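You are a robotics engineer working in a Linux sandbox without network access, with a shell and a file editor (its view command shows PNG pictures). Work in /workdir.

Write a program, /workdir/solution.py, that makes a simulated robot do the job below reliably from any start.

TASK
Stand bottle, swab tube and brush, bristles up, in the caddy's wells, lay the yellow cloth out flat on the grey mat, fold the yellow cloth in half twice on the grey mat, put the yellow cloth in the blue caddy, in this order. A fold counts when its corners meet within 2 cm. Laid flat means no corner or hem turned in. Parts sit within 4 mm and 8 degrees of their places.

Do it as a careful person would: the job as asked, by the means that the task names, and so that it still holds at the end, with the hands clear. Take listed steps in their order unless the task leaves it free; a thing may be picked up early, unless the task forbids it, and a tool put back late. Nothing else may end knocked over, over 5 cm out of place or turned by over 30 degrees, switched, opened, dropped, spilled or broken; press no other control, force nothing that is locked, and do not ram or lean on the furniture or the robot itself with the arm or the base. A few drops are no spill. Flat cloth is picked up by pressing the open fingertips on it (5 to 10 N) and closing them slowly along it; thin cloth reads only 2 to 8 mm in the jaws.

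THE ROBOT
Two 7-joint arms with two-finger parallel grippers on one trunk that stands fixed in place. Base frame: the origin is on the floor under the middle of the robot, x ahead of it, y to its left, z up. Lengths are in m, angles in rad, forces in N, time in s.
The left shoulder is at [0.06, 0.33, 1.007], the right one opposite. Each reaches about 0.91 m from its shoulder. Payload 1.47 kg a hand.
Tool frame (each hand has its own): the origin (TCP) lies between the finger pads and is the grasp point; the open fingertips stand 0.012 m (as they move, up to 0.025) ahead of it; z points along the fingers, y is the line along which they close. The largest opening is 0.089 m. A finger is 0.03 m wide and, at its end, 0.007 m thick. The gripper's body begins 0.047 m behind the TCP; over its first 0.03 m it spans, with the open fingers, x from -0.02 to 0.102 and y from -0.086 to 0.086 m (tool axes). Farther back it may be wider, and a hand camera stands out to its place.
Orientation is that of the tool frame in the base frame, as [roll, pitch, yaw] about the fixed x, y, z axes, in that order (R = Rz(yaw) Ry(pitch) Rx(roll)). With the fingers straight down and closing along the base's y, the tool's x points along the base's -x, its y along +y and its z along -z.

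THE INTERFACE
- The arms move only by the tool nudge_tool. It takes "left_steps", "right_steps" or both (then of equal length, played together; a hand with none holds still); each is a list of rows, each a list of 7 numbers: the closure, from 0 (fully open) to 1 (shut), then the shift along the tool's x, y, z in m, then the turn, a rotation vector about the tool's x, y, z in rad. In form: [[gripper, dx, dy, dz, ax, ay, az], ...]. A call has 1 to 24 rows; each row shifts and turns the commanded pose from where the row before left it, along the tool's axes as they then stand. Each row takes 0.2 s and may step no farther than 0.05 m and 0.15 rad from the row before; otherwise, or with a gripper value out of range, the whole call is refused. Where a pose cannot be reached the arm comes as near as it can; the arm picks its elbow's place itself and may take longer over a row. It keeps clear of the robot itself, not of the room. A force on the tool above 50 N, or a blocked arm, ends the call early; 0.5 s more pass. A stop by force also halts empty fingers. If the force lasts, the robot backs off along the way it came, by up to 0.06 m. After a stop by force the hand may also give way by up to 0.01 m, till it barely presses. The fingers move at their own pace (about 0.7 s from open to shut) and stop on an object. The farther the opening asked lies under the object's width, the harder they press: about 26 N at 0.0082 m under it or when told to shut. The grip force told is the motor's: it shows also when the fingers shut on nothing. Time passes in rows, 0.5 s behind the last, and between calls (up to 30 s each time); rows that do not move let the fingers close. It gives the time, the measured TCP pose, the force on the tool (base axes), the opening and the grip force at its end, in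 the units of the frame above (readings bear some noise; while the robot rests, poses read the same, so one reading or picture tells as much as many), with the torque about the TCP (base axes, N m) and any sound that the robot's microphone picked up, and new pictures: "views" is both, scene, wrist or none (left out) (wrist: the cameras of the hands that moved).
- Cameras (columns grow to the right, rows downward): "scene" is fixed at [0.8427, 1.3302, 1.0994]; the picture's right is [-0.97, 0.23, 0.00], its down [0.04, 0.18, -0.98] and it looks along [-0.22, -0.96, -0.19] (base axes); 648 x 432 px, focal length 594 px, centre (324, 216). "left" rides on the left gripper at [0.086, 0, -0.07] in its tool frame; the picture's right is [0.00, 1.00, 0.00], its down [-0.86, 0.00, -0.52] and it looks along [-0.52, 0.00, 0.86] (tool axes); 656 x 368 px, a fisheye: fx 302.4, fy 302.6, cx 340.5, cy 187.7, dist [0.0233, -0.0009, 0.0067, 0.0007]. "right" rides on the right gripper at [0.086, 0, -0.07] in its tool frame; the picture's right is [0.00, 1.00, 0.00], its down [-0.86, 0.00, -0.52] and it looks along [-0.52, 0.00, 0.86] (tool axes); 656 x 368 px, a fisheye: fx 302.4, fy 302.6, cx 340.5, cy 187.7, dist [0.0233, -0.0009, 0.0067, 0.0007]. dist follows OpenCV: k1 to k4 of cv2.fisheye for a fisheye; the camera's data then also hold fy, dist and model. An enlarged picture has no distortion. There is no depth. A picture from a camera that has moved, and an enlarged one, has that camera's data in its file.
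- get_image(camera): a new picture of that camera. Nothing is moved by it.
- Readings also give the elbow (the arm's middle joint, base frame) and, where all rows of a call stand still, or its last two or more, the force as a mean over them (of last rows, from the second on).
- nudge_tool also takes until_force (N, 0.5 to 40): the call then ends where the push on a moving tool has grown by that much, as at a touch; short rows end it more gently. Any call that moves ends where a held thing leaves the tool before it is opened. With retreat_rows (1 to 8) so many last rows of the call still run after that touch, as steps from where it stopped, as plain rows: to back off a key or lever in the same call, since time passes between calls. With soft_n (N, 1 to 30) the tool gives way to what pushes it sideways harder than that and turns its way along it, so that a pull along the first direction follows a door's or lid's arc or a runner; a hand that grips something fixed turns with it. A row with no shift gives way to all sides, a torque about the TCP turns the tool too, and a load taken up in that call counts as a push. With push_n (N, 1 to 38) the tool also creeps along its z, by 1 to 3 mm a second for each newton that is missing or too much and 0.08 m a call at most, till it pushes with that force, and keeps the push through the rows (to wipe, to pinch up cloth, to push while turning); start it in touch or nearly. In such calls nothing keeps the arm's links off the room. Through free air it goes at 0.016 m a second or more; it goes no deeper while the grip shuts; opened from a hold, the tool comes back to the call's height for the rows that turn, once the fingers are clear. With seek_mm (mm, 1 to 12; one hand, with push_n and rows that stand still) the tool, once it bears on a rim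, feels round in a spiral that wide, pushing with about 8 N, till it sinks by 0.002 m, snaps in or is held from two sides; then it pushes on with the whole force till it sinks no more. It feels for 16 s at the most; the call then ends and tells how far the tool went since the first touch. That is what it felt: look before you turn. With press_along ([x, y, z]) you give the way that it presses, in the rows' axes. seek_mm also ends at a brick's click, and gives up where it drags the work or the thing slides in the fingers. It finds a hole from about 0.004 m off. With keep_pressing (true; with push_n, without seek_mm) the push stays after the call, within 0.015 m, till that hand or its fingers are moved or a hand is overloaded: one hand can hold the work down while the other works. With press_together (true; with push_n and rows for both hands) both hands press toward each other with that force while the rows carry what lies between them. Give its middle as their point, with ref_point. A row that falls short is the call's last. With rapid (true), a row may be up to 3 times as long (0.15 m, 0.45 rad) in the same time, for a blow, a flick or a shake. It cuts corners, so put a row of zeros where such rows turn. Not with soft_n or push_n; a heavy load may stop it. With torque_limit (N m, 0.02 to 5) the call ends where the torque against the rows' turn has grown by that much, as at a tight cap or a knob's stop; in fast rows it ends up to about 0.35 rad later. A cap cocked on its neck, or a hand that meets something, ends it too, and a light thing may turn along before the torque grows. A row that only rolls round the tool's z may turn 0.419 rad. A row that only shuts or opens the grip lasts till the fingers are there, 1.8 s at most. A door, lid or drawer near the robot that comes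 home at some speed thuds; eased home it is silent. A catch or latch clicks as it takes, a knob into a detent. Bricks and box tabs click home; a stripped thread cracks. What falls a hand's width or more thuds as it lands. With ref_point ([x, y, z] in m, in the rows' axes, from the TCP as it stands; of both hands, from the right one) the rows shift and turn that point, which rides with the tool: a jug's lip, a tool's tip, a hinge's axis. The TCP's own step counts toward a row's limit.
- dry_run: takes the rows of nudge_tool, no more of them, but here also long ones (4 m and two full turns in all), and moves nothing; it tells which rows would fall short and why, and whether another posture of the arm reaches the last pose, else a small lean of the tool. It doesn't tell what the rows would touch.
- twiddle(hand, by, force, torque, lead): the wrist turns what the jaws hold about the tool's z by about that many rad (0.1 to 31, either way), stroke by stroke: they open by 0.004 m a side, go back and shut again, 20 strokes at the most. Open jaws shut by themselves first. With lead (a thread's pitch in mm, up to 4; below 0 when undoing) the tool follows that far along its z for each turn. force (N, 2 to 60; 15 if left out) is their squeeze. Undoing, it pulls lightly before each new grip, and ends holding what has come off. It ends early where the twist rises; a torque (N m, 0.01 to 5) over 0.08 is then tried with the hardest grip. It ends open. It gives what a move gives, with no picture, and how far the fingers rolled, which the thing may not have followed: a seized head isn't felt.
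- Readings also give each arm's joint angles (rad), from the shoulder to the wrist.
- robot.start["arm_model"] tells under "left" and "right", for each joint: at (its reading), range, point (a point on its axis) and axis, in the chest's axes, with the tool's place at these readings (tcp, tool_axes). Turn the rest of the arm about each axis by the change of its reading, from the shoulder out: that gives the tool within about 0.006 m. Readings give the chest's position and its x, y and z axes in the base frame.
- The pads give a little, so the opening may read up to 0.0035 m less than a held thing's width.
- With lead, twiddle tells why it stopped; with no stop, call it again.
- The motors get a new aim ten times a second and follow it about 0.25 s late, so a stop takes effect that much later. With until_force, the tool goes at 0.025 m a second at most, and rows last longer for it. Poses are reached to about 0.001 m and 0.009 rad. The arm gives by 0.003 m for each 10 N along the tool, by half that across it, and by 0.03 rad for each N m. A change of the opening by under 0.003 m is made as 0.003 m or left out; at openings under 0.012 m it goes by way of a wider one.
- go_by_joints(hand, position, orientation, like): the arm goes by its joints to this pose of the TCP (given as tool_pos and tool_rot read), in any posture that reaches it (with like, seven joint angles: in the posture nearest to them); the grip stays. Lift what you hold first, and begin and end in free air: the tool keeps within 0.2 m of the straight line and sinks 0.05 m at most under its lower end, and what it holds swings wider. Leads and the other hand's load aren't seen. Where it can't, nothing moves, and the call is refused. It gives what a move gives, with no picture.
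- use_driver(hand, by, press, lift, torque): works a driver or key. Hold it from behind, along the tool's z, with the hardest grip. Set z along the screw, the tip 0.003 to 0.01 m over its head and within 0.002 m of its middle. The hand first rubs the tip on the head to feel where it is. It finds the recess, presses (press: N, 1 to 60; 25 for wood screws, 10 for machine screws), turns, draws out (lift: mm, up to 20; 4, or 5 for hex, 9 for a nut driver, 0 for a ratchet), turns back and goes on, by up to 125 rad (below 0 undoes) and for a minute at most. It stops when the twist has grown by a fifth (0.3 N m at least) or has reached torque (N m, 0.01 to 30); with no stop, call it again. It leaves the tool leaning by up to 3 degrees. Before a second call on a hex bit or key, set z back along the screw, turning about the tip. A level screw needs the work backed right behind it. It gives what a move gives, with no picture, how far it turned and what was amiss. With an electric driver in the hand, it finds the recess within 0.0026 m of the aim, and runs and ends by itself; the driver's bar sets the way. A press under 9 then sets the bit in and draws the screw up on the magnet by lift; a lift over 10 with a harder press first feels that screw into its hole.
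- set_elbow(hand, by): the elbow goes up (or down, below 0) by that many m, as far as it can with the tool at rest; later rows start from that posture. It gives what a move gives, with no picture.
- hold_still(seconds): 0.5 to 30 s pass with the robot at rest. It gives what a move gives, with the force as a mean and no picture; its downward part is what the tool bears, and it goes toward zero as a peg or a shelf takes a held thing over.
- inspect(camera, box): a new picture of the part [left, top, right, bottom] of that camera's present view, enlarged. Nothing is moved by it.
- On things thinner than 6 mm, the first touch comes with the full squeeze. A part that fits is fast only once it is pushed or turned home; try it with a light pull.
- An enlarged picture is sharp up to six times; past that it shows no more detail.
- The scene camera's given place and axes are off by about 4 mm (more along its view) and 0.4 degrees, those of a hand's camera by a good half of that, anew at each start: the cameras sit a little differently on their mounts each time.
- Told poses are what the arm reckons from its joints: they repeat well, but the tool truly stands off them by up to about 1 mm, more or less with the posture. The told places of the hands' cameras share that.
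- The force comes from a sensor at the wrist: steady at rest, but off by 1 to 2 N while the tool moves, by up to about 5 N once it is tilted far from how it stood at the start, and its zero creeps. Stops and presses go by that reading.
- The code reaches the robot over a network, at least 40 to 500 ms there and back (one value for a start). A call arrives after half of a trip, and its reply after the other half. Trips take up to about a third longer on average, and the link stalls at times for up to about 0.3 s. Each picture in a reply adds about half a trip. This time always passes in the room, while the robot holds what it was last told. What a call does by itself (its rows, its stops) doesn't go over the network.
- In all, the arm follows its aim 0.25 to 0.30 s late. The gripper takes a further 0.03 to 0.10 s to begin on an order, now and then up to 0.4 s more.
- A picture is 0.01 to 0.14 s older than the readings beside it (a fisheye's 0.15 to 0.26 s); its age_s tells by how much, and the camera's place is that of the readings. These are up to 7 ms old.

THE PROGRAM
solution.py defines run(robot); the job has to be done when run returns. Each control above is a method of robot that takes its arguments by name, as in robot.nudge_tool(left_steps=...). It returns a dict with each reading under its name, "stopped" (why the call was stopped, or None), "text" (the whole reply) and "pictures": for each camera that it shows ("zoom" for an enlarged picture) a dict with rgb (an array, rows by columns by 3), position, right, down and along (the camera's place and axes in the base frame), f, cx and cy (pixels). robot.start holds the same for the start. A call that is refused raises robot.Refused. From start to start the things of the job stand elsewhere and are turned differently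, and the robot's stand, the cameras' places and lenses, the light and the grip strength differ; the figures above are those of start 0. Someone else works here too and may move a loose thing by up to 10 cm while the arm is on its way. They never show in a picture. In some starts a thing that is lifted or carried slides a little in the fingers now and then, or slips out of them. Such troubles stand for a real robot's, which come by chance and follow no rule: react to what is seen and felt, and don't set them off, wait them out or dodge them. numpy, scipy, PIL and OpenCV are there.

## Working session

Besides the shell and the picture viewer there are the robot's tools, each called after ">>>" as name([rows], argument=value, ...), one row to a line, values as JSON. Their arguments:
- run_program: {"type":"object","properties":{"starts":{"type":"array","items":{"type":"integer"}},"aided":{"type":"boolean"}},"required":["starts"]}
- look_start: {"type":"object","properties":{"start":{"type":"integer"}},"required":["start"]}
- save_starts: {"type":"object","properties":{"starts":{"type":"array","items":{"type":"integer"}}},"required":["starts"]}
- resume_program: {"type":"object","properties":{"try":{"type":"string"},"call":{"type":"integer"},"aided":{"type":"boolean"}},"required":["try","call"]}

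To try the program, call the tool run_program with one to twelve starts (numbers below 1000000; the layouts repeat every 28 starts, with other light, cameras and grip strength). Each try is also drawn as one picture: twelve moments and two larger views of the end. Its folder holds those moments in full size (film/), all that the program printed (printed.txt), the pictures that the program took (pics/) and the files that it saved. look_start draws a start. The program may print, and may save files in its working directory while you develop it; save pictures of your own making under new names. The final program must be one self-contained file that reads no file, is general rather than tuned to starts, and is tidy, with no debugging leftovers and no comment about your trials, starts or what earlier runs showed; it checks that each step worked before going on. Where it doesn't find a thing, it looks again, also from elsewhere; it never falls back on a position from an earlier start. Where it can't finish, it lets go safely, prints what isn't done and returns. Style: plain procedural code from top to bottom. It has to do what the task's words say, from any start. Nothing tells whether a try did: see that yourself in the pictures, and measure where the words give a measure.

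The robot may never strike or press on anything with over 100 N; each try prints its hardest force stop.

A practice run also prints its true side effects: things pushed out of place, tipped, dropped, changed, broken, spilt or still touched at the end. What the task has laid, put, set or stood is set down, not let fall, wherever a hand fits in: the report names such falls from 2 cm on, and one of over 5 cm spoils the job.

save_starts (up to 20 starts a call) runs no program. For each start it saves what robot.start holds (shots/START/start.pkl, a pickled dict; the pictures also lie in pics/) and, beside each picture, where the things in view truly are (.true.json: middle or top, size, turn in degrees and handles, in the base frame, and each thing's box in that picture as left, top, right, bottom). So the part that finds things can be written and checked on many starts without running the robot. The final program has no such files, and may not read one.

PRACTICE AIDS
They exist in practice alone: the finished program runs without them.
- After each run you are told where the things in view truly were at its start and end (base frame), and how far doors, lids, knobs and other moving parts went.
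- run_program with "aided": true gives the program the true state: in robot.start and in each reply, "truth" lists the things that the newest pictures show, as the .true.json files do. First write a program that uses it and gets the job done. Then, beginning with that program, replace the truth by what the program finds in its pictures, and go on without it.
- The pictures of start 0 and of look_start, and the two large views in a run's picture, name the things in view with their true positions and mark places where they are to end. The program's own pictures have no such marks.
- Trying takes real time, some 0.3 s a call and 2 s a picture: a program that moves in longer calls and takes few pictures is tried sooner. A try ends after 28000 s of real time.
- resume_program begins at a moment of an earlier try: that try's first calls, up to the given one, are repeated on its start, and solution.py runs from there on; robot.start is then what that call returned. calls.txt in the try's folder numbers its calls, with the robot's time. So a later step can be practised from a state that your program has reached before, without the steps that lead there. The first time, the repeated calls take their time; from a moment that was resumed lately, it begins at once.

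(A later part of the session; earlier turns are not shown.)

```bash
cd /workdir && ls && ls src tools && wc -l src/*.py && cat src/cloth_move.py
```

```text
out
pics
runs
shots
solution.py
src
start0
tools
src:
base.py
bench.py
c1.py
c10.py
c11.py
c12.py
c13.py
c2.py
c3.py
c4.py
c5.py
c6.py
c7.py
c8.py
c9.py
cdev.py
cloth_move.py
cloth_see.py
dev.py
e1.py
e2.py
e3.py
e4.py
e5.py
e6.py
items.py
old_cloth_move.py
old_cloth_move2.py
old_cloth_move3.py

tools:
build.py
corn.py
f2.sh
finger.py
geo.py
kin.py
last.sh
lg.sh
mont.py
off.py
snaps.py
summ.py
sv.py
t1.py
tipdata.py
   327 src/base.py
   186 src/bench.py
    44 src/c1.py
    48 src/c10.py
    29 src/c11.py
    47 src/c12.py
    32 src/c13.py
    42 src/c2.py
    23 src/c3.py
    21 src/c4.py
    23 src/c5.py
    33 src/c6.py
    18 src/c7.py
    19 src/c8.py
    16 src/c9.py
    45 src/cdev.py
   432 src/cloth_move.py
   140 src/cloth_see.py
    34 src/dev.py
    26 src/e1.py
    24 src/e2.py
    16 src/e3.py
    17 src/e4.py
    12 src/e5.py
     9 src/e6.py
   469 src/items.py
   130 src/old_cloth_move.py
   397 src/old_cloth_move2.py
   413 src/old_cloth_move3.py
  3072 total
# ---------------------------------------------------------------- taking hold of the cloth

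OFF = 0.005  # how far beyond the cloth's edge the outer finger comes down
DEPTH = 0.033  # how far inside that edge the inner finger does


def holds_cloth(hand):
    return GRIP[hand] == 1 and width(hand) > 0.0009


def fingertips(hand):
    p, R = pose(hand)
    return p + tip_ahead(width(hand)) * R[:, 2]


def heading_of(hand):
    return outward(hand, pose(hand)[0]) + twist(hand, *pose(hand))


def touch_pose(hand, xy, heading, opening, roll=np.eye(3)):
    """The least leaning tool pose that has the fingertips on the bench about xy and the hand clear, or None."""
    for tilt in np.arange(0, 0.8, 0.025) * np.sign(np.cos(heading - outward(hand, xy))):
        R = roll @ lean(heading, tilt)
        touch = tip_ahead(opening) * R[:, 2] - np.clip(0.08 * tilt, -0.012, 0.012) * R[:, 0]
        p = vec(xy - touch[:2], WORLD["table"] + 0.002 + tip_drop(R, opening))
        if spare_reach(hand, p + 0.05 * UP, R) > 0.005:
            free = abs(twist(hand, p, R)) < 2.7 and xy[0] > WORLD["edge"] + 0.02 and clearance(p, R, opening, obstacles(None)) > 0.004
            return (p, R) if free else None
    return None


def step_roll(edge, gap):
    """The roll that keeps the outer finger on the mat while the inner one, so far from it, stands on an edge's layers."""
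    return rotv(edge.get("thick", 0) / (max(gap, VAR['gap']) + 0.007) * np.cross(vec(edge["inward"], 0), UP))


def pinch_pose(hand, edge, side, depth=DEPTH):
    """The pose for pinching an edge or corner along its inward line, the camera on the given side of that line."""
    xy, heading = edge["at"] + (depth - OFF) / 2 * edge["inward"], bearing(edge["inward"]) + side * np.pi / 2
    return touch_pose(hand, xy, heading, depth + OFF, step_roll(edge, depth + OFF))


def glide(by, to, rows, **options):
    """Shift hands, hand -> vector, while their closure goes to a value."""
    steps = {h: [[g, *(by[h] @ pose(h)[1] / rows), 0, 0, 0] for g in np.linspace(GRIP[h], to, rows + 1)[1:]] for h in by}
    GRIP.update(dict.fromkeys(by, to))
    return play(steps, **options)


def touch_down(hand, p, R):
    """Come down from just above a pose till the fingertips bear on the bench."""
    move({hand: [(vec(p[:2], pose(hand)[0][2]), R), (p + 0.02 * UP, R)]}, step=0.015)
    go(hand, p - 0.008 * UP, R, step=0.005, until_force=3)


def lift(hands):
    move({h: [(within_reach(h, pose(h)[0] + 0.06 * UP, pose(h)[1]), pose(h)[1])] for h in hands}, step=0.015)


def hover(hand, p, R):
    """Go over a pose with open fingers and look at the cloth from there."""
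    if not holds_cloth(other(hand)):
        make_room(hand, p)
    GRIP[hand] = 0.0
    low = norm(pose(hand)[0] - p) < 0.08
    travel(hand, p + 0.05 * UP, R, over=0.05 if low else 0.17, rest=2)
    return see_cloth(picture(hand), p, 0.12, 0.0006)


def nip(hand, edge, opening, p, R):
    """Press the fingertips down about an edge and push it toward the inner finger, which stays where it is."""
    gaps, unrolled = np.linspace(opening, 0, int(opening / 0.0045) + 1), step_roll(edge, opening).T @ R
    inner = [step_roll(edge, gap) @ (vec(gap / 2 * edge["inward"], 0) + tip_ahead(opening) * unrolled[:, 2]) for gap in gaps]
    poses = [(p + inner[0] - finger, step_roll(edge, gap) @ unrolled) for gap, finger in zip(gaps, inner)]
    GRIP[hand] = closure(opening)
    touch_down(hand, p, R)
    press = {"push_n": VAR['F'], "press_along": (-UP @ R).tolist()}
    jaws(hand, GRIP[hand], rows=2, **press)
    show('pressed', hand); print('    moment', NOW[hand + '_moment'], 'tipz', round(fingertips(hand)[2], 4))  # DEV
    rows = [[closure(gap), *((p1 - p0) @ R0), *Rot.from_matrix(R0.T @ R1).as_rotvec()] for gap, (p0, R0), (p1, R1) in zip(gaps[1:], poses, poses[1:])]
    GRIP[hand] = 1.0
    play({hand: rows}, **press)
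    show('nipped', hand); print('    moment', NOW[hand + '_moment'], 'tipz', round(fingertips(hand)[2], 4))  # DEV


def pinch(hand, edge, side, depths):
    """Pinch up the cloth at an edge or corner, deeper at each try; returns the depth that held, or None."""
    for depth in depths:
        grip = pinch_pose(hand, edge, side, depth)
        view = grip and hover(hand, *grip)
        if view is None:
            return None
        if "doubt" in edge:
            tip = tip_near(tips(view), edge, 0.02)
            seen = view["line"][np.argmin(np.linalg.norm(view["line"] - edge["at"], axis=1))] if tip is None else tip["at"]
        else:
            line = edge["at"] + np.outer(np.arange(-0.03, 0.03, 0.0005), edge["inward"])
            inside = sample(view, view["mask"], line) > 0.5
            seen = edge["at"] if inside.all() else line[np.argmax(inside)]
        print('   hover', hand, edge["at"], seen - edge["at"], round(np.arccos(min(1,-grip[1][2, 2])), 2))  # DEV
        edge, moved = dict(edge, at=seen), norm(seen - edge["at"])
        grip = pinch_pose(hand, edge, side, depth)
        if grip is None or moved > 0.02:
            return None
        nip(hand, edge, depth + OFF, *grip)
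        shift(hand, 0.008 * UP, rest=1)
        print('   pinched', hand, depth, width(hand))  # DEV
        if width(hand) > 0.0015:
            return depth
        release([hand])
    return None


def release(hands, aside=0.018):
    """Open the hands, each gliding outward so that its inner finger does not push the cloth, and lift them."""
    ways = {h: unit(pose(h)[1][:2, 1]) for h in hands}
    glide({h: vec(aside * way * np.sign(way @ (pose(h)[0][:2] - on_mat(0, 0))), 0) for h, way in ways.items()}, closure(0.036), 4)
    lift(hands)


def tip_pose(xy, height, R):
    """The tool pose that has the lowest corner of the shut fingertips so high over the mat at xy."""
    return vec(xy - tip_ahead(0) * R[:2, 2], WORLD["table"] + 0.002 + height + tip_drop(R, 0)), R


def hold_pose(hand, xy, height, heading, tilt=0.0):
    """Likewise, for a tool that leans toward heading by tilt, and away from the shoulder as much as the arm needs."""
    axis = vec(toward(outward(hand, xy) - np.pi / 2), 0)
    for angle in np.arange(0, 1.3, 0.03):
        p, R = tip_pose(xy, height, rotv(angle * axis) @ lean(heading, tilt))
        if spare_reach(hand, p, R) > 0.02:
            break
    return within_reach(hand, p, R), R


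def draw(steps, step=0.022, rest=0):
    """Move hands that hold the cloth through steps, each hand -> pose; False if one lost it or did not arrive."""
    hands = list(steps[0])
    move({h: [s[h] for s in steps] for h in hands}, step=step, turn=0.12, rest=rest)
    if not all(holds_cloth(h) and norm(pose(h)[0] - steps[-1][h][0]) < 0.015 for h in hands): show('DRAW FAILED'); print('   ', [(NOW[h + "_joint angles"], steps[-1][h][0]) for h in hands], NOW['text'][:400])  # DEV
    return all(holds_cloth(h) and norm(pose(h)[0] - steps[-1][h][0]) < 0.015 for h in hands)


def put_down():
    """Let go of whatever the hands still hold, after lowering it on to the mat if it hangs."""
    shut, hands = [h for h in HANDS if GRIP[h] == 1], [h for h in HANDS if holds_cloth(h)]
    if any(fingertips(h)[2] > WORLD["table"] + 0.045 for h in hands):
        if len(hands) == 1:
            shut, GRIP[other(hands[0])] = hands, 0.0
            park(other(hands[0]))
        height = min(fingertips(h)[2] for h in hands) - WORLD["table"]
        spots = ((0.09 * (len(hands) - 1), max(height, 0.12), 0.5), (0.09, 0.015, 0))
        draw([{h: hold_pose(h, on_mat(-0.04, SIGN[h] * y), z, share * heading_of(h)) for h in hands} for y, z, share in spots])
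        WORLD["cloth"] = on_mat(0, 0)
    if shut:
        release(shut)


# ---------------------------------------------------------------- laying the cloth out

def trail(turn=0.0):
    """Hang the cloth from the left hand, turned so far, and draw it out over the mat, so that its hems run straight from the hand."""
    start, way, first = fingertips("left")[:2], toward(1.35), on_mat(-0.06, -0.175)
    spots = [(start + 0.3 * (on_mat(0, 0) - start), 0.28), (on_mat(-0.06, 0), 0.44), (first, 0.44)]
    spots += [(first + run * way, height) for run, height in ((0.02, 0.385), (0.14, 0.24), (0.27, 0.11), (0.41, 0.02), (0.395, 0.01))]
    headings = bearing(way) - np.pi / 2 + turn * vec(1, 1, 1, 1, 1, 1, 0.15, 0)
    headings[0] = (headings[0] + heading_of("left")) / 2
    WORLD["cloth"] = on_mat(0, 0)
    return draw([{"left": hold_pose("left", xy, height, heading)} for (xy, height), heading in zip(spots, headings)], 0.025)


def lay_out(away):
    """Hang the cloth taut from both hands and lay it on the mat, the held hem ending on the near side or, with away, the far side."""
    ahead, turn = 1 if away else -1, WORLD["mat"][2]
    middle, across = (fingertips("left") + fingertips("right"))[:2] / 2, (fingertips("left") - fingertips("right"))[:2]
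    span, askew = norm(across) - 0.002, wrap(bearing(across) - turn - np.pi / 2)
    headings = {h: turn - ahead * SIGN[h] * np.pi / 4 for h in HANDS}
    twists = {h: heading_of(h) - headings[h] for h in HANDS}

    def both(xy, height, apart, share=0.0):
        half = apart / 2 * toward(turn + np.pi / 2 + share * askew)
        poses = {h: hold_pose(h, xy + SIGN[h] * half, height, headings[h] + share * twists[h]) for h in HANDS}
        return poses if min(spare_reach(h, *poses[h]) for h in HANDS) > 0.018 else both(xy - vec(0.004, 0), height, apart, share)

    def pull():
        return (NOW["right_ft_force"][1] - NOW["left_ft_force"][1]) / 2

    WORLD["cloth"], hang = on_mat(0, 0), on_mat(-0.04, -0.01)
    rise = [both(middle + t * (hang - middle), 0.04 + 0.31 * t, span - 0.012 * np.sqrt(t), 1 - t) for t in np.linspace(0.1, 1, 6)]
    if not draw(rise, rest=3):
        return
    slack, span = pull(), span - 0.012
    while pull() - slack < 1.2 and span < SIDE - 0.044:
        span += 0.006
        if not draw([both(hang, 0.35, span)], rest=3):
            return
    print(f'   span {span:.3f} pull {pull() - slack:.2f}')  # DEV
    span -= 0.004 if pull() - slack > 1.2 else 0.001
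    end = ahead * (SIDE / 2 - 0.023) - 0.006
    way = ((0.29, 0.32, 0), (0.29, 0.275, 0), (0.245, 0.23, 0), (0.16, 0.145, 0), (0.07, 0.065, 0), (-0.004, max(0.02, VAR['h']), 0), (0, VAR['h'], 0.002))
    draw([both(on_mat(end - ahead * back, -0.004), height, span - loose) for back, height, loose in way], 0.02)


def easy_side(hand, edge, side):
    """The side for the camera at which a hand can pinch there, the given one if possible; or None."""
    return next((s for s in (side, -side) if pinch_pose(hand, edge, s)), None)


def one_hem(view, a, b):
    """Whether two tips pass for the ends of one hem: both look like corners, or one does and the outline runs straight to the other."""
    if not 0.2 < norm(a["at"] - b["at"]) < SIDE + 0.014:
        return False
    line = np.roll(view["line"], -a["index"], 0)
    bulge = min(gap_to_segment(part, a["at"], b["at"]).max() for part in np.split(line, [(b["index"] - a["index"]) % len(line)]))
    return max(a["doubt"], b["doubt"]) < 3 or min(a["doubt"], b["doubt"]) < SURE and bulge < 0.012


def spread_by_two(view):
    """Lay the cloth anew by the two ends of a hem; False if there is no such pair."""
    pairs = []
    for a in view["tips"]:
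        for b in view["tips"]:
            across = a["at"] - b["at"]
            turns = [cross(unit(across), t["inward"]) for t in (a, b)]
            if unit(across)[1] > 0.55 and turns[0] * turns[1] > 0 and one_hem(view, a, b) and pinch_pose("left", a, 1) and pinch_pose("right", b, -1):
                pairs.append((a["doubt"] + b["doubt"] - 60 * norm(across) + (turns[0] > 0), a, b, turns[0] > 0))
    if pairs:
        _, a, b, away = min(pairs, key=lambda pair: pair[0])
        print('  pair', a["at"], b["at"], round(a["doubt"], 1), round(b["doubt"], 1), away)  # DEV
        if pinch("right", b, -1, (DEPTH, 0.04, 0.052)) and pinch("left", a, 1, (DEPTH, 0.04, 0.052)):
            lay_out(away)
    return bool(pairs)


def spread_by_one(view):
    """Trail the cloth by its likeliest corner, then lay it out by that and the next one; False if no corner can be taken."""
    found = [t for t in view["tips"] if easy_side("left", t, 1)]
    if not found:
        return False
    first = min(found, key=lambda t: t["doubt"] + 25 * max(norm(t["at"] - SHOULDER["left"][:2]), 0.62))
    print('  first', first["at"], round(first["doubt"], 1))  # DEV
    park("right")
    if not pinch("left", first, easy_side("left", first, 1), (DEPTH + 0.003, 0.045, 0.055)):
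        return True
    for turn in VAR['turns']:
        if not trail(turn):
            break
        GRIP["right"] = 0.0
        travel("right", *view_pose("right", on_mat(-0.14, -0.06), 0.42, 0.1), rest=2)
        view, held = see_cloth(picture("right"), on_mat(0, 0), 0.3), fingertips("left")[:2]
        snap('k')  # DEV
        found = [t for t in (tips(view) if view else []) if t["doubt"] < SURE and 0.205 < norm(t["at"] - held) < 0.278 and easy_side("right", t, -1)]
        print('  kite', turn, [(t["at"], round(norm(t["at"] - held), 3), round(float(t["doubt"]), 1)) for t in found])  # DEV
        if found:
            second = min(found, key=lambda t: t["doubt"] - 20 * norm(t["at"] - held))
            if pinch("right", second, easy_side("right", second, -1), (DEPTH + 0.003, 0.045, 0.055)):
                lay_out(cross(held - second["at"], second["inward"]) > 0)
                break
        park("right")
    return True


def shake_out(view):
    """Lift the cloth by its top layer and put it down on the mat, so that it falls open in a new way."""
    depth = ndimage.distance_transform_edt(view["mask"])
    spots = places(view, depth > 0.6 * depth.max())[::40]
    for hand in HANDS:
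        for xy in sorted(spots, key=lambda xy: norm(xy - spots.mean(0))):
            inward = toward(outward(hand, xy) - np.pi / 2)
            edge = {"at": xy - 0.02 * inward, "inward": inward}
            if pinch_pose(hand, edge, 1, 0.05):
                park(other(hand))
                if pinch(hand, edge, 1, (0.05, 0.06)) and draw([{hand: hold_pose(hand, fingertips(hand)[:2], 0.3, heading_of(hand))}]) and hand == "left":
                    trail()
                return
    raise Trouble("the yellow cloth is out of reach")


def smooth(square, corners):
    """Press on the tips at both ends of a hem and slide them to the corners of a square on the mat; False if they are too far off."""
    if None in corners:
        return False
    mat = WORLD["mat"]
    turn = np.clip(square[2] - mat[2], -0.05, 0.05)
    room = (MAT - SIDE * (np.cos(turn) + abs(np.sin(turn)))) / 2 - 0.012
    middle = np.clip((square[:2] - mat[:2]) @ toward(mat[2] + vec(0, np.pi / 2)), -room, room)
    goals = corners_of(vec(on_mat(*middle), mat[2] + turn))
    moves = [goal["at"] - tip["at"] for tip, goal in zip(corners, goals)]
    print('  strokes', [np.round(m * 1000) for m in moves])  # DEV
    hem = min(({"right": 0, "left": 3}, {"right": 1, "left": 2}), key=lambda hem: sum(moves[k] @ goals[k]["inward"] - norm(moves[k]) / 2 for k in hem.values()))
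    grips = {}
    for hand, k in hem.items():
        ends = [c[k]["at"] + 0.002 * goals[k]["inward"] for c in (corners, goals)]
        far = max(ends, key=lambda xy: norm(xy - SHOULDER[hand][:2]))
        grip = touch_pose(hand, far, bearing(goals[k]["inward"]) + SIGN[hand] * np.pi / 2, 0.003)
        if grip is None or norm(moves[k]) > 0.06:
            return False
        grips[hand] = (grip[0] + vec(ends[0] - far, 0), grip[1])
    for hand, (p, R) in grips.items():
        GRIP[hand] = closure(0.003)
        travel(hand, p + 0.03 * UP, R)
        touch_down(hand, p, R)
    move({h: [(pose(h)[0] + vec(moves[k], 0), pose(h)[1])] for h, k in hem.items()}, step=0.005, push_n=4)
    lift(HANDS)
    return True


# ---------------------------------------------------------------- folding the cloth and putting it away

def fold_lengthwise(square):
    """Pinch up the cloth's middle line with both hands, let the halves hang together and lay them down; False if it was lost."""
    opening, turn, ahead = 0.04, square[2], toward(WORLD["mat"][2])
    hems = {h: square[:2] + SIGN[h] * SIDE / 2 * toward(turn + np.pi / 2) for h in ("right", "left")}
    grips = {h: touch_pose(h, hems[h] + 0.02 * unit(square[:2] - hems[h]), turn - SIGN[h] * np.pi / 2, opening) for h in hems}
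    for hand, grip in grips.items():
        view = grip and hover(hand, *grip)
        if view is None or np.linalg.norm(view["line"] - hems[hand], axis=1).min() > 0.012:
            return False
    for hand, (p, R) in grips.items():
        GRIP[hand] = closure(opening)
        touch_down(hand, p, R)
    jaws(HANDS, closure(opening), rows=2, push_n=7)
    jaws(HANDS, 1.0, rows=9, push_n=7)
    show('ridge')  # DEV
    middle = (fingertips("left") + fingertips("right"))[:2] / 2
    half, drop = norm(fingertips("left") - fingertips("right")) / 2 - 0.001, (SIDE - opening) / 2

    def both(xy, height, turn=WORLD["mat"][2], roll=0.0):
        spots = {h: xy + SIGN[h] * half * toward(turn + np.pi / 2) for h in HANDS}
        rolled = rotv(roll * np.cross(vec(ahead, 0), UP))
        return {h: tip_pose(xy, height, rolled @ hold_pose(h, xy, height, turn - SIGN[h] * np.pi / 2)[1]) for h, xy in spots.items()}

    end = on_mat(-0.135 + opening / 2, 0)
    way = ((drop + 0.01, drop + 0.025, 0), (drop + 0.01, drop, 0), (0.09, 0.085, 0.1), (0.04, 0.04, 0.2), (0, 0.012, 0.3))
    if not (draw([both(middle, 0.012, turn)]) and draw([both(middle, 0.08, turn), both(middle, drop + 0.025)])
            and draw([both(end + back * ahead, height, roll=roll) for back, height, roll in way])):
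        return False
    release(HANDS, 0.012)
    WORLD["cloth"] = end + 0.06 * ahead
    return True


def pat(hand, xy, way):
    """Press a curled edge flat at xy, coming down on it aslant along way."""
    grip = touch_pose(hand, xy, bearing(way) + np.pi / 2, 0.003)
    if grip is not None:
        p, R = grip
        GRIP[hand] = closure(0.003)
        travel(hand, p + vec(-0.03 * way, 0.04), R, over=0.06)
        move({hand: [(p + vec(-0.01 * way, 0.022), R), (p + 0.012 * UP, R)]}, step=0.01)
        go(hand, p - 0.004 * UP, R, step=0.004, until_force=3)
        lift([hand])


def fold_across(view):
    """Fold the right end of the once folded cloth on to its left end; False if the cloth was lost on the way."""
    middle, ahead, left, size = folded_box(view)
    park("right")
    depth = pinch("left", {"at": middle + (size[0] / 2 - VAR['d']) * ahead - size[1] / 2 * left, "inward": left, "thick": VAR['t2']}, -1, (VAR['depth'], 0.045))
    if depth is None:
        return False
    start, run, steps = fingertips("left")[:2], SIDE - 2 * depth - VAR['short'], []
    for t in np.linspace(0.2, np.pi, 12):
        # The hand turns over with the cloth, so that the pinched hem falls open outward.
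        roll = rotv(-VAR['roll'] * np.clip(t / 1.5 - 0.7, 0, 1) * vec(ahead, 0))
        xy, height = start + run / 2 * (1 - np.cos(t) * (1 - 0.08 * np.sin(t))) * left, 0.013 + (VAR['high'] - 0.013) * t / np.pi + 0.095 * np.sin(t)
        steps.append({"left": tip_pose(xy, height, roll @ hold_pose("left", xy, height, bearing(ahead))[1])})
    if not draw(steps, 0.02, rest=1):
        return False
    hand_view('down', 'left'); cl('down'); show('down', 'left')  # DEV
    R = pose("left")[1]
    glide({"left": 0.025 * R[:, 1] * np.sign(R[2, 1])}, closure(0.05), 4)
    hand_view('open', 'left'); cl('open')  # DEV
    shift("left", vec(0.05 * left, 0.02), step=0.012)
    lift(["left"])
    hand_view('folded', 'left'); cl('folded')  # DEV
    WORLD["cloth"] = middle + SIDE / 4 * left
    return True


def lies_in_tray(view):
    middle, ahead = tray()
    return np.abs((view["line"] - middle) @ toward(bearing(ahead) + vec(0, np.pi / 2))).max() < 0.104


def stow(view):
    """Take the folded cloth by the middle of its second fold and draw it over the caddy's wall into the tray."""
    middle, ahead, left, size = folded_box(view)
    edge = {"at": middle - size[1] / 2 * left, "inward": left, "thick": VAR['t4']}
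    find_wells_again()
    park("left")
    depth = pinch("right", edge, -1, (VAR['depth4'], 0.04, 0.05))
    if depth is None:
        return
    hand_view('nipped', 'right'); cl('nipped')  # DEV
    goal, ahead = tray()
    start, left = fingertips("right")[:2], ahead[::-1] * [-1, 1]
    way = [(start - 0.02 * left, 0.04)] if (start - goal) @ left > 0.15 else []
    way += [(goal + 0.008 * ahead + y * left, height) for y, height in ((0.17, 0.09), (0.08, 0.09), (0.02, 0.07), (depth - 0.07, 0.035), (depth - 0.085, 0.015))
            if y < max((start - goal) @ left, depth - 0.08)]
    WORLD["cloth"] = goal + 0.05 * left
    if draw([{"right": hold_pose("right", xy, height, bearing(ahead), 0.1)} for xy, height in way], 0.02):
        cl('in tray')  # DEV
        release(["right"], 0.008)


def put_cloth_away():
    """Look at the cloth and take the next step that its state calls for, till it lies folded in the tray."""
    WORLD.update(cloth=WORLD["heap"][:, :2].mean(0) if len(WORLD["heap"]) else on_mat(0, 0), heap=np.zeros((0, 4)))
    folds, strokes, stale = 0, 0, 0
    for _ in range(45):
        view = find_cloth()
        snap('o'); print(f'LOOK folds {folds} area {view["area"] / SIDE ** 2:.3f} t={NOW["time"]:.0f}')  # DEV
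        square = fit_square(view)
        corners = [tip_near(view["tips"], corner, 0.07) for corner in corners_of(square)]
        if folds == 2 and lies_folded(view, 2):
            if lies_in_tray(view):
                return
            stow(view)
        elif folds == 1 and lies_folded(view, 1) and margin_on_mat(view["line"]) > 0:
            folds += fold_across(view)
        elif lies_flat(view, corners):
            folds, strokes, stale = int(fold_lengthwise(square)), 0, 0
        elif view["area"] > 0.8 * SIDE ** 2 and strokes < 3 and smooth(square, corners):
            strokes += 1
        else:
            stuck = folds > 0 or stale >= 4 and view["area"] < 0.7 * SIDE ** 2
            if stuck or not (spread_by_two(view) or spread_by_one(view)):
                shake_out(view)
            folds, strokes, stale = 0, 0, 0 if stuck else stale + 1
        put_down()
    raise Trouble("the yellow cloth did not come to lie folded in the caddy")
```

```bash
cd /workdir && cat src/cloth_see.py
```

```text
# ---------------------------------------------------------------- seeing the cloth

SIDE = 0.298
PITCH = 0.002  # the spacing of the points of an outline
SURE = 2.4  # the doubt below which a tip is taken for a true corner


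def see_cloth(cam, centre, half, res=0.001, rise=0.003):
    """The cloth in a top view: its mask, and its outline as evenly spaced points that run anticlockwise; or None."""
    view = top_view(cam, WORLD["table"] + rise, centre, half, res)
    red, green, blue = cv2.split(view["rgb"])
    yellow = (np.minimum(red, green) - blue) / np.maximum(np.maximum(red, green), 0.05)
    x = view["origin"][0] + res * np.arange(len(red))[:, None]
    mask = view["seen"] & (yellow > np.where(x < WORLD["edge"], 0.5, 0.34)) & (red > 0.08) & (green < 1.1 * red)
    mask |= ~opened(view, ~mask, 0.014) & view["seen"] & (yellow > 0.12)  # the sheen on a crest is pale
    found = [m for m in patches(view, opened(view, mask, 0.003), 0.0006) if np.percentile(yellow[m], 70) > 0.5]
    if not found:
        return None
    mask = ndimage.binary_fill_holes(found[0])
    line = max(cv2.findContours(mask.astype(np.uint8), cv2.RETR_EXTERNAL, cv2.CHAIN_APPROX_NONE)[0], key=len)[:, 0, ::-1]
    line = view["origin"] + res * ndimage.gaussian_filter1d(line.astype(float), 1.2, axis=0, mode="wrap")
    if cross(line, np.roll(line, -1, 0)).sum() < 0:
        line = line[::-1]
    run = np.cumsum(np.linalg.norm(line - np.roll(line, 1, 0), axis=1))
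    line = np.column_stack([np.interp(np.arange(0, run[-1], PITCH), run, line[:, i], period=run[-1]) for i in range(2)])
    free = sample(view, ndimage.binary_erosion(view["seen"], iterations=3), line) > 0.9
    view.update(mask=mask, line=line, free=free, area=mask.sum() * res ** 2, middle=places(view, mask).mean(0))
    return view


def fit_line(points):
    """Middle and direction (from the first point on) of the line through points, and their scatter about it."""
    middle = points.mean(0)
    _, size, axes = np.linalg.svd(points - middle, full_matrices=False)
    return middle, axes[0] * np.sign(axes[0] @ (points[-1] - points[0])), size[1] / np.sqrt(len(points))


def meet(a, u, b, v):
    return a + u * cross(b - a, v) / cross(u, v)


def tips(view):
    """The outline's jutting points; doubt is low where one looks like a true corner that lies flat."""
    line, count = view["line"], len(view["line"])
    back, on = np.roll(line, 9, 0) - line, np.roll(line, -9, 0) - line
    angle = np.arctan2(cross(on, back), (on * back).sum(1)) % (2 * np.pi)
    shade = cv2.GaussianBlur(np.log(view["rgb"][..., 0] + 0.03), (0, 0), 0.0015 / view["res"])
    found = []
    for i in np.flatnonzero((angle == ndimage.minimum_filter1d(angle, 19, mode="wrap")) & (angle < 2.55)):
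        arms = [(i + side * np.arange(3, 22)) % count for side in (-1, 1)]
        if not view["free"][np.hstack([arm[:12] for arm in arms])].all():
            continue
        (a, u, rough_a), (b, v, rough_b) = (fit_line(line[arm[view["free"][arm]]]) for arm in arms)
        spread, inward = np.arctan2(cross(v, u), u @ v) % (2 * np.pi), unit(u + v)
        if spread > 2.7:
            continue
        blunt = norm(meet(a, u, b, v) - line[i]) if spread > 0.3 else 0.02
        patch = line[i] + np.array([r * toward(bearing(inward) + t * spread) for r in np.linspace(0.012, 0.045, 8) for t in np.linspace(-0.33, 0.33, 7)])
        parts = [abs(spread - np.pi / 2) / 0.2, max(blunt - 0.002, 0) / 0.003, (rough_a + rough_b) / 0.0012, sample(view, shade, patch).std() / 0.04]
        found.append({"at": meet(a, u, b, v) if blunt < 0.004 else line[i], "inward": inward, "doubt": sum(parts), "index": i,
                      "parts": np.array(parts),  # DEV
                      })
    return found


def find_cloth():
    """The whole cloth from high above, looking where it was last and then all over the bench."""
    xy = WORLD["cloth"]
    views = [(hand, *v) for pair in zip(*map(survey_poses, HANDS)) for hand, v in zip(HANDS, pair)]
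    for wide in [None, None, *views]:
        view = see_cloth(look(*wide), *BENCH, 0.003) if wide else {"middle": xy}
        for _ in range(3):
            if view is None:
                break
            xy = view["middle"]
            view = see_cloth(look("left" if xy[1] > on_mat(0, 0.12)[1] else "right", xy - vec(0.115, 0), 0.45, 0.0), xy, 0.34)
            if view is not None and (view["free"].all() or norm(view["middle"] - xy) < 0.02):
                WORLD["cloth"] = view["middle"]
                view["tips"] = tips(view)
                return view
    raise Trouble("the yellow cloth was not found")


def fit_square(view):
    """Middle and turn of the cloth-sized square on whose sides most of the outline lies."""
    line, offsets, best = view["line"] - view["middle"], np.arange(-0.06, 0.06, 0.0015), (-np.inf, None)
    for turn in WORLD["mat"][2] + np.arange(-np.pi / 4, np.pi / 4, 0.012):
        axes = toward(turn + vec(0, np.pi / 2)).T
        beyond = np.abs((line @ axes.T)[..., None] - offsets) - SIDE / 2
        score = (np.exp(-(beyond / 0.004) ** 2) - (beyond > 0.008)).sum(0)
        if score.max(1).sum() > best[0]:
            best = (score.max(1).sum(), vec(view["middle"] + offsets[score.argmax(1)] @ axes, turn))
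    return best[1]


def corners_of(square):
    """The near right, far right, far left and near left corner of a cloth-sized square."""
    ways = toward(square[2] + np.pi / 4 * vec(-3, -1, 1, 3)).T
    return [{"at": square[:2] + SIDE / np.sqrt(2) * way, "inward": -way} for way in ways]


def tip_near(found, corner, within):
    """The tip that best passes for a corner which is expected about there, or None."""
    near = [t for t in found if norm(t["at"] - corner["at"]) < within and t["inward"] @ corner["inward"] > 0.6]
    return min(near, key=lambda t: norm(t["at"] - corner["at"]) + 0.003 * t["doubt"], default=None)


def margin_on_mat(points):
    axes = toward(WORLD["mat"][2] + vec(0, np.pi / 2))
    return MAT / 2 - np.abs((points - on_mat(0, 0)) @ axes).max()


def lies_flat(view, corners):
    """Whether the cloth is on the mat with four flat corners and four straight hems of full length."""
    if None in corners:
        return False
    at = np.array([t["at"] for t in corners])
    sides = np.linalg.norm(at - np.roll(at, 1, 0), axis=1)
    dent = np.min([gap_to_segment(view["line"], at[k - 1], at[k]) for k in range(4)], 0).max()
    skew = abs(norm(at[0] - at[2]) - norm(at[1] - at[3]))
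    print('   flat?', sides, f'dent {dent:.4f} skew {skew:.4f} margin {margin_on_mat(at):.4f}', [round(float(t["doubt"]), 1) for t in corners])  # DEV
    return (np.abs(sides - SIDE).max() < 0.01 and dent < 0.007 and skew < 0.016 and margin_on_mat(view["line"]) > 0.004
            and max(t["doubt"] for t in corners) < 4.5 and view["area"] > 0.955 * SIDE ** 2)


def folded_box(view):
    """The folded cloth as its middle, the directions ahead and to the left along its sides, and its size along these."""
    middle, way, length, breadth = box_of(view["line"])
    if abs(way[1]) < abs(way[0]):
        way, length, breadth = way[::-1] * [-1, 1], breadth, length
    left = way * np.sign(way[1])
    return middle, vec(left[1], -left[0]), left, vec(breadth, length)


def lies_folded(view, folds):
    """Whether the outline is that of the cloth folded in half so many times, no layer standing out."""
    size = folded_box(view)[3]
    over = size - vec(SIDE / 2, SIDE / folds)
    print('   folded?', folds, over, round(view["area"] / size.prod(), 3))  # DEV
    return -0.02 < over.min() and over.max() < 0.02 and view["area"] > 0.85 * size.prod()
```

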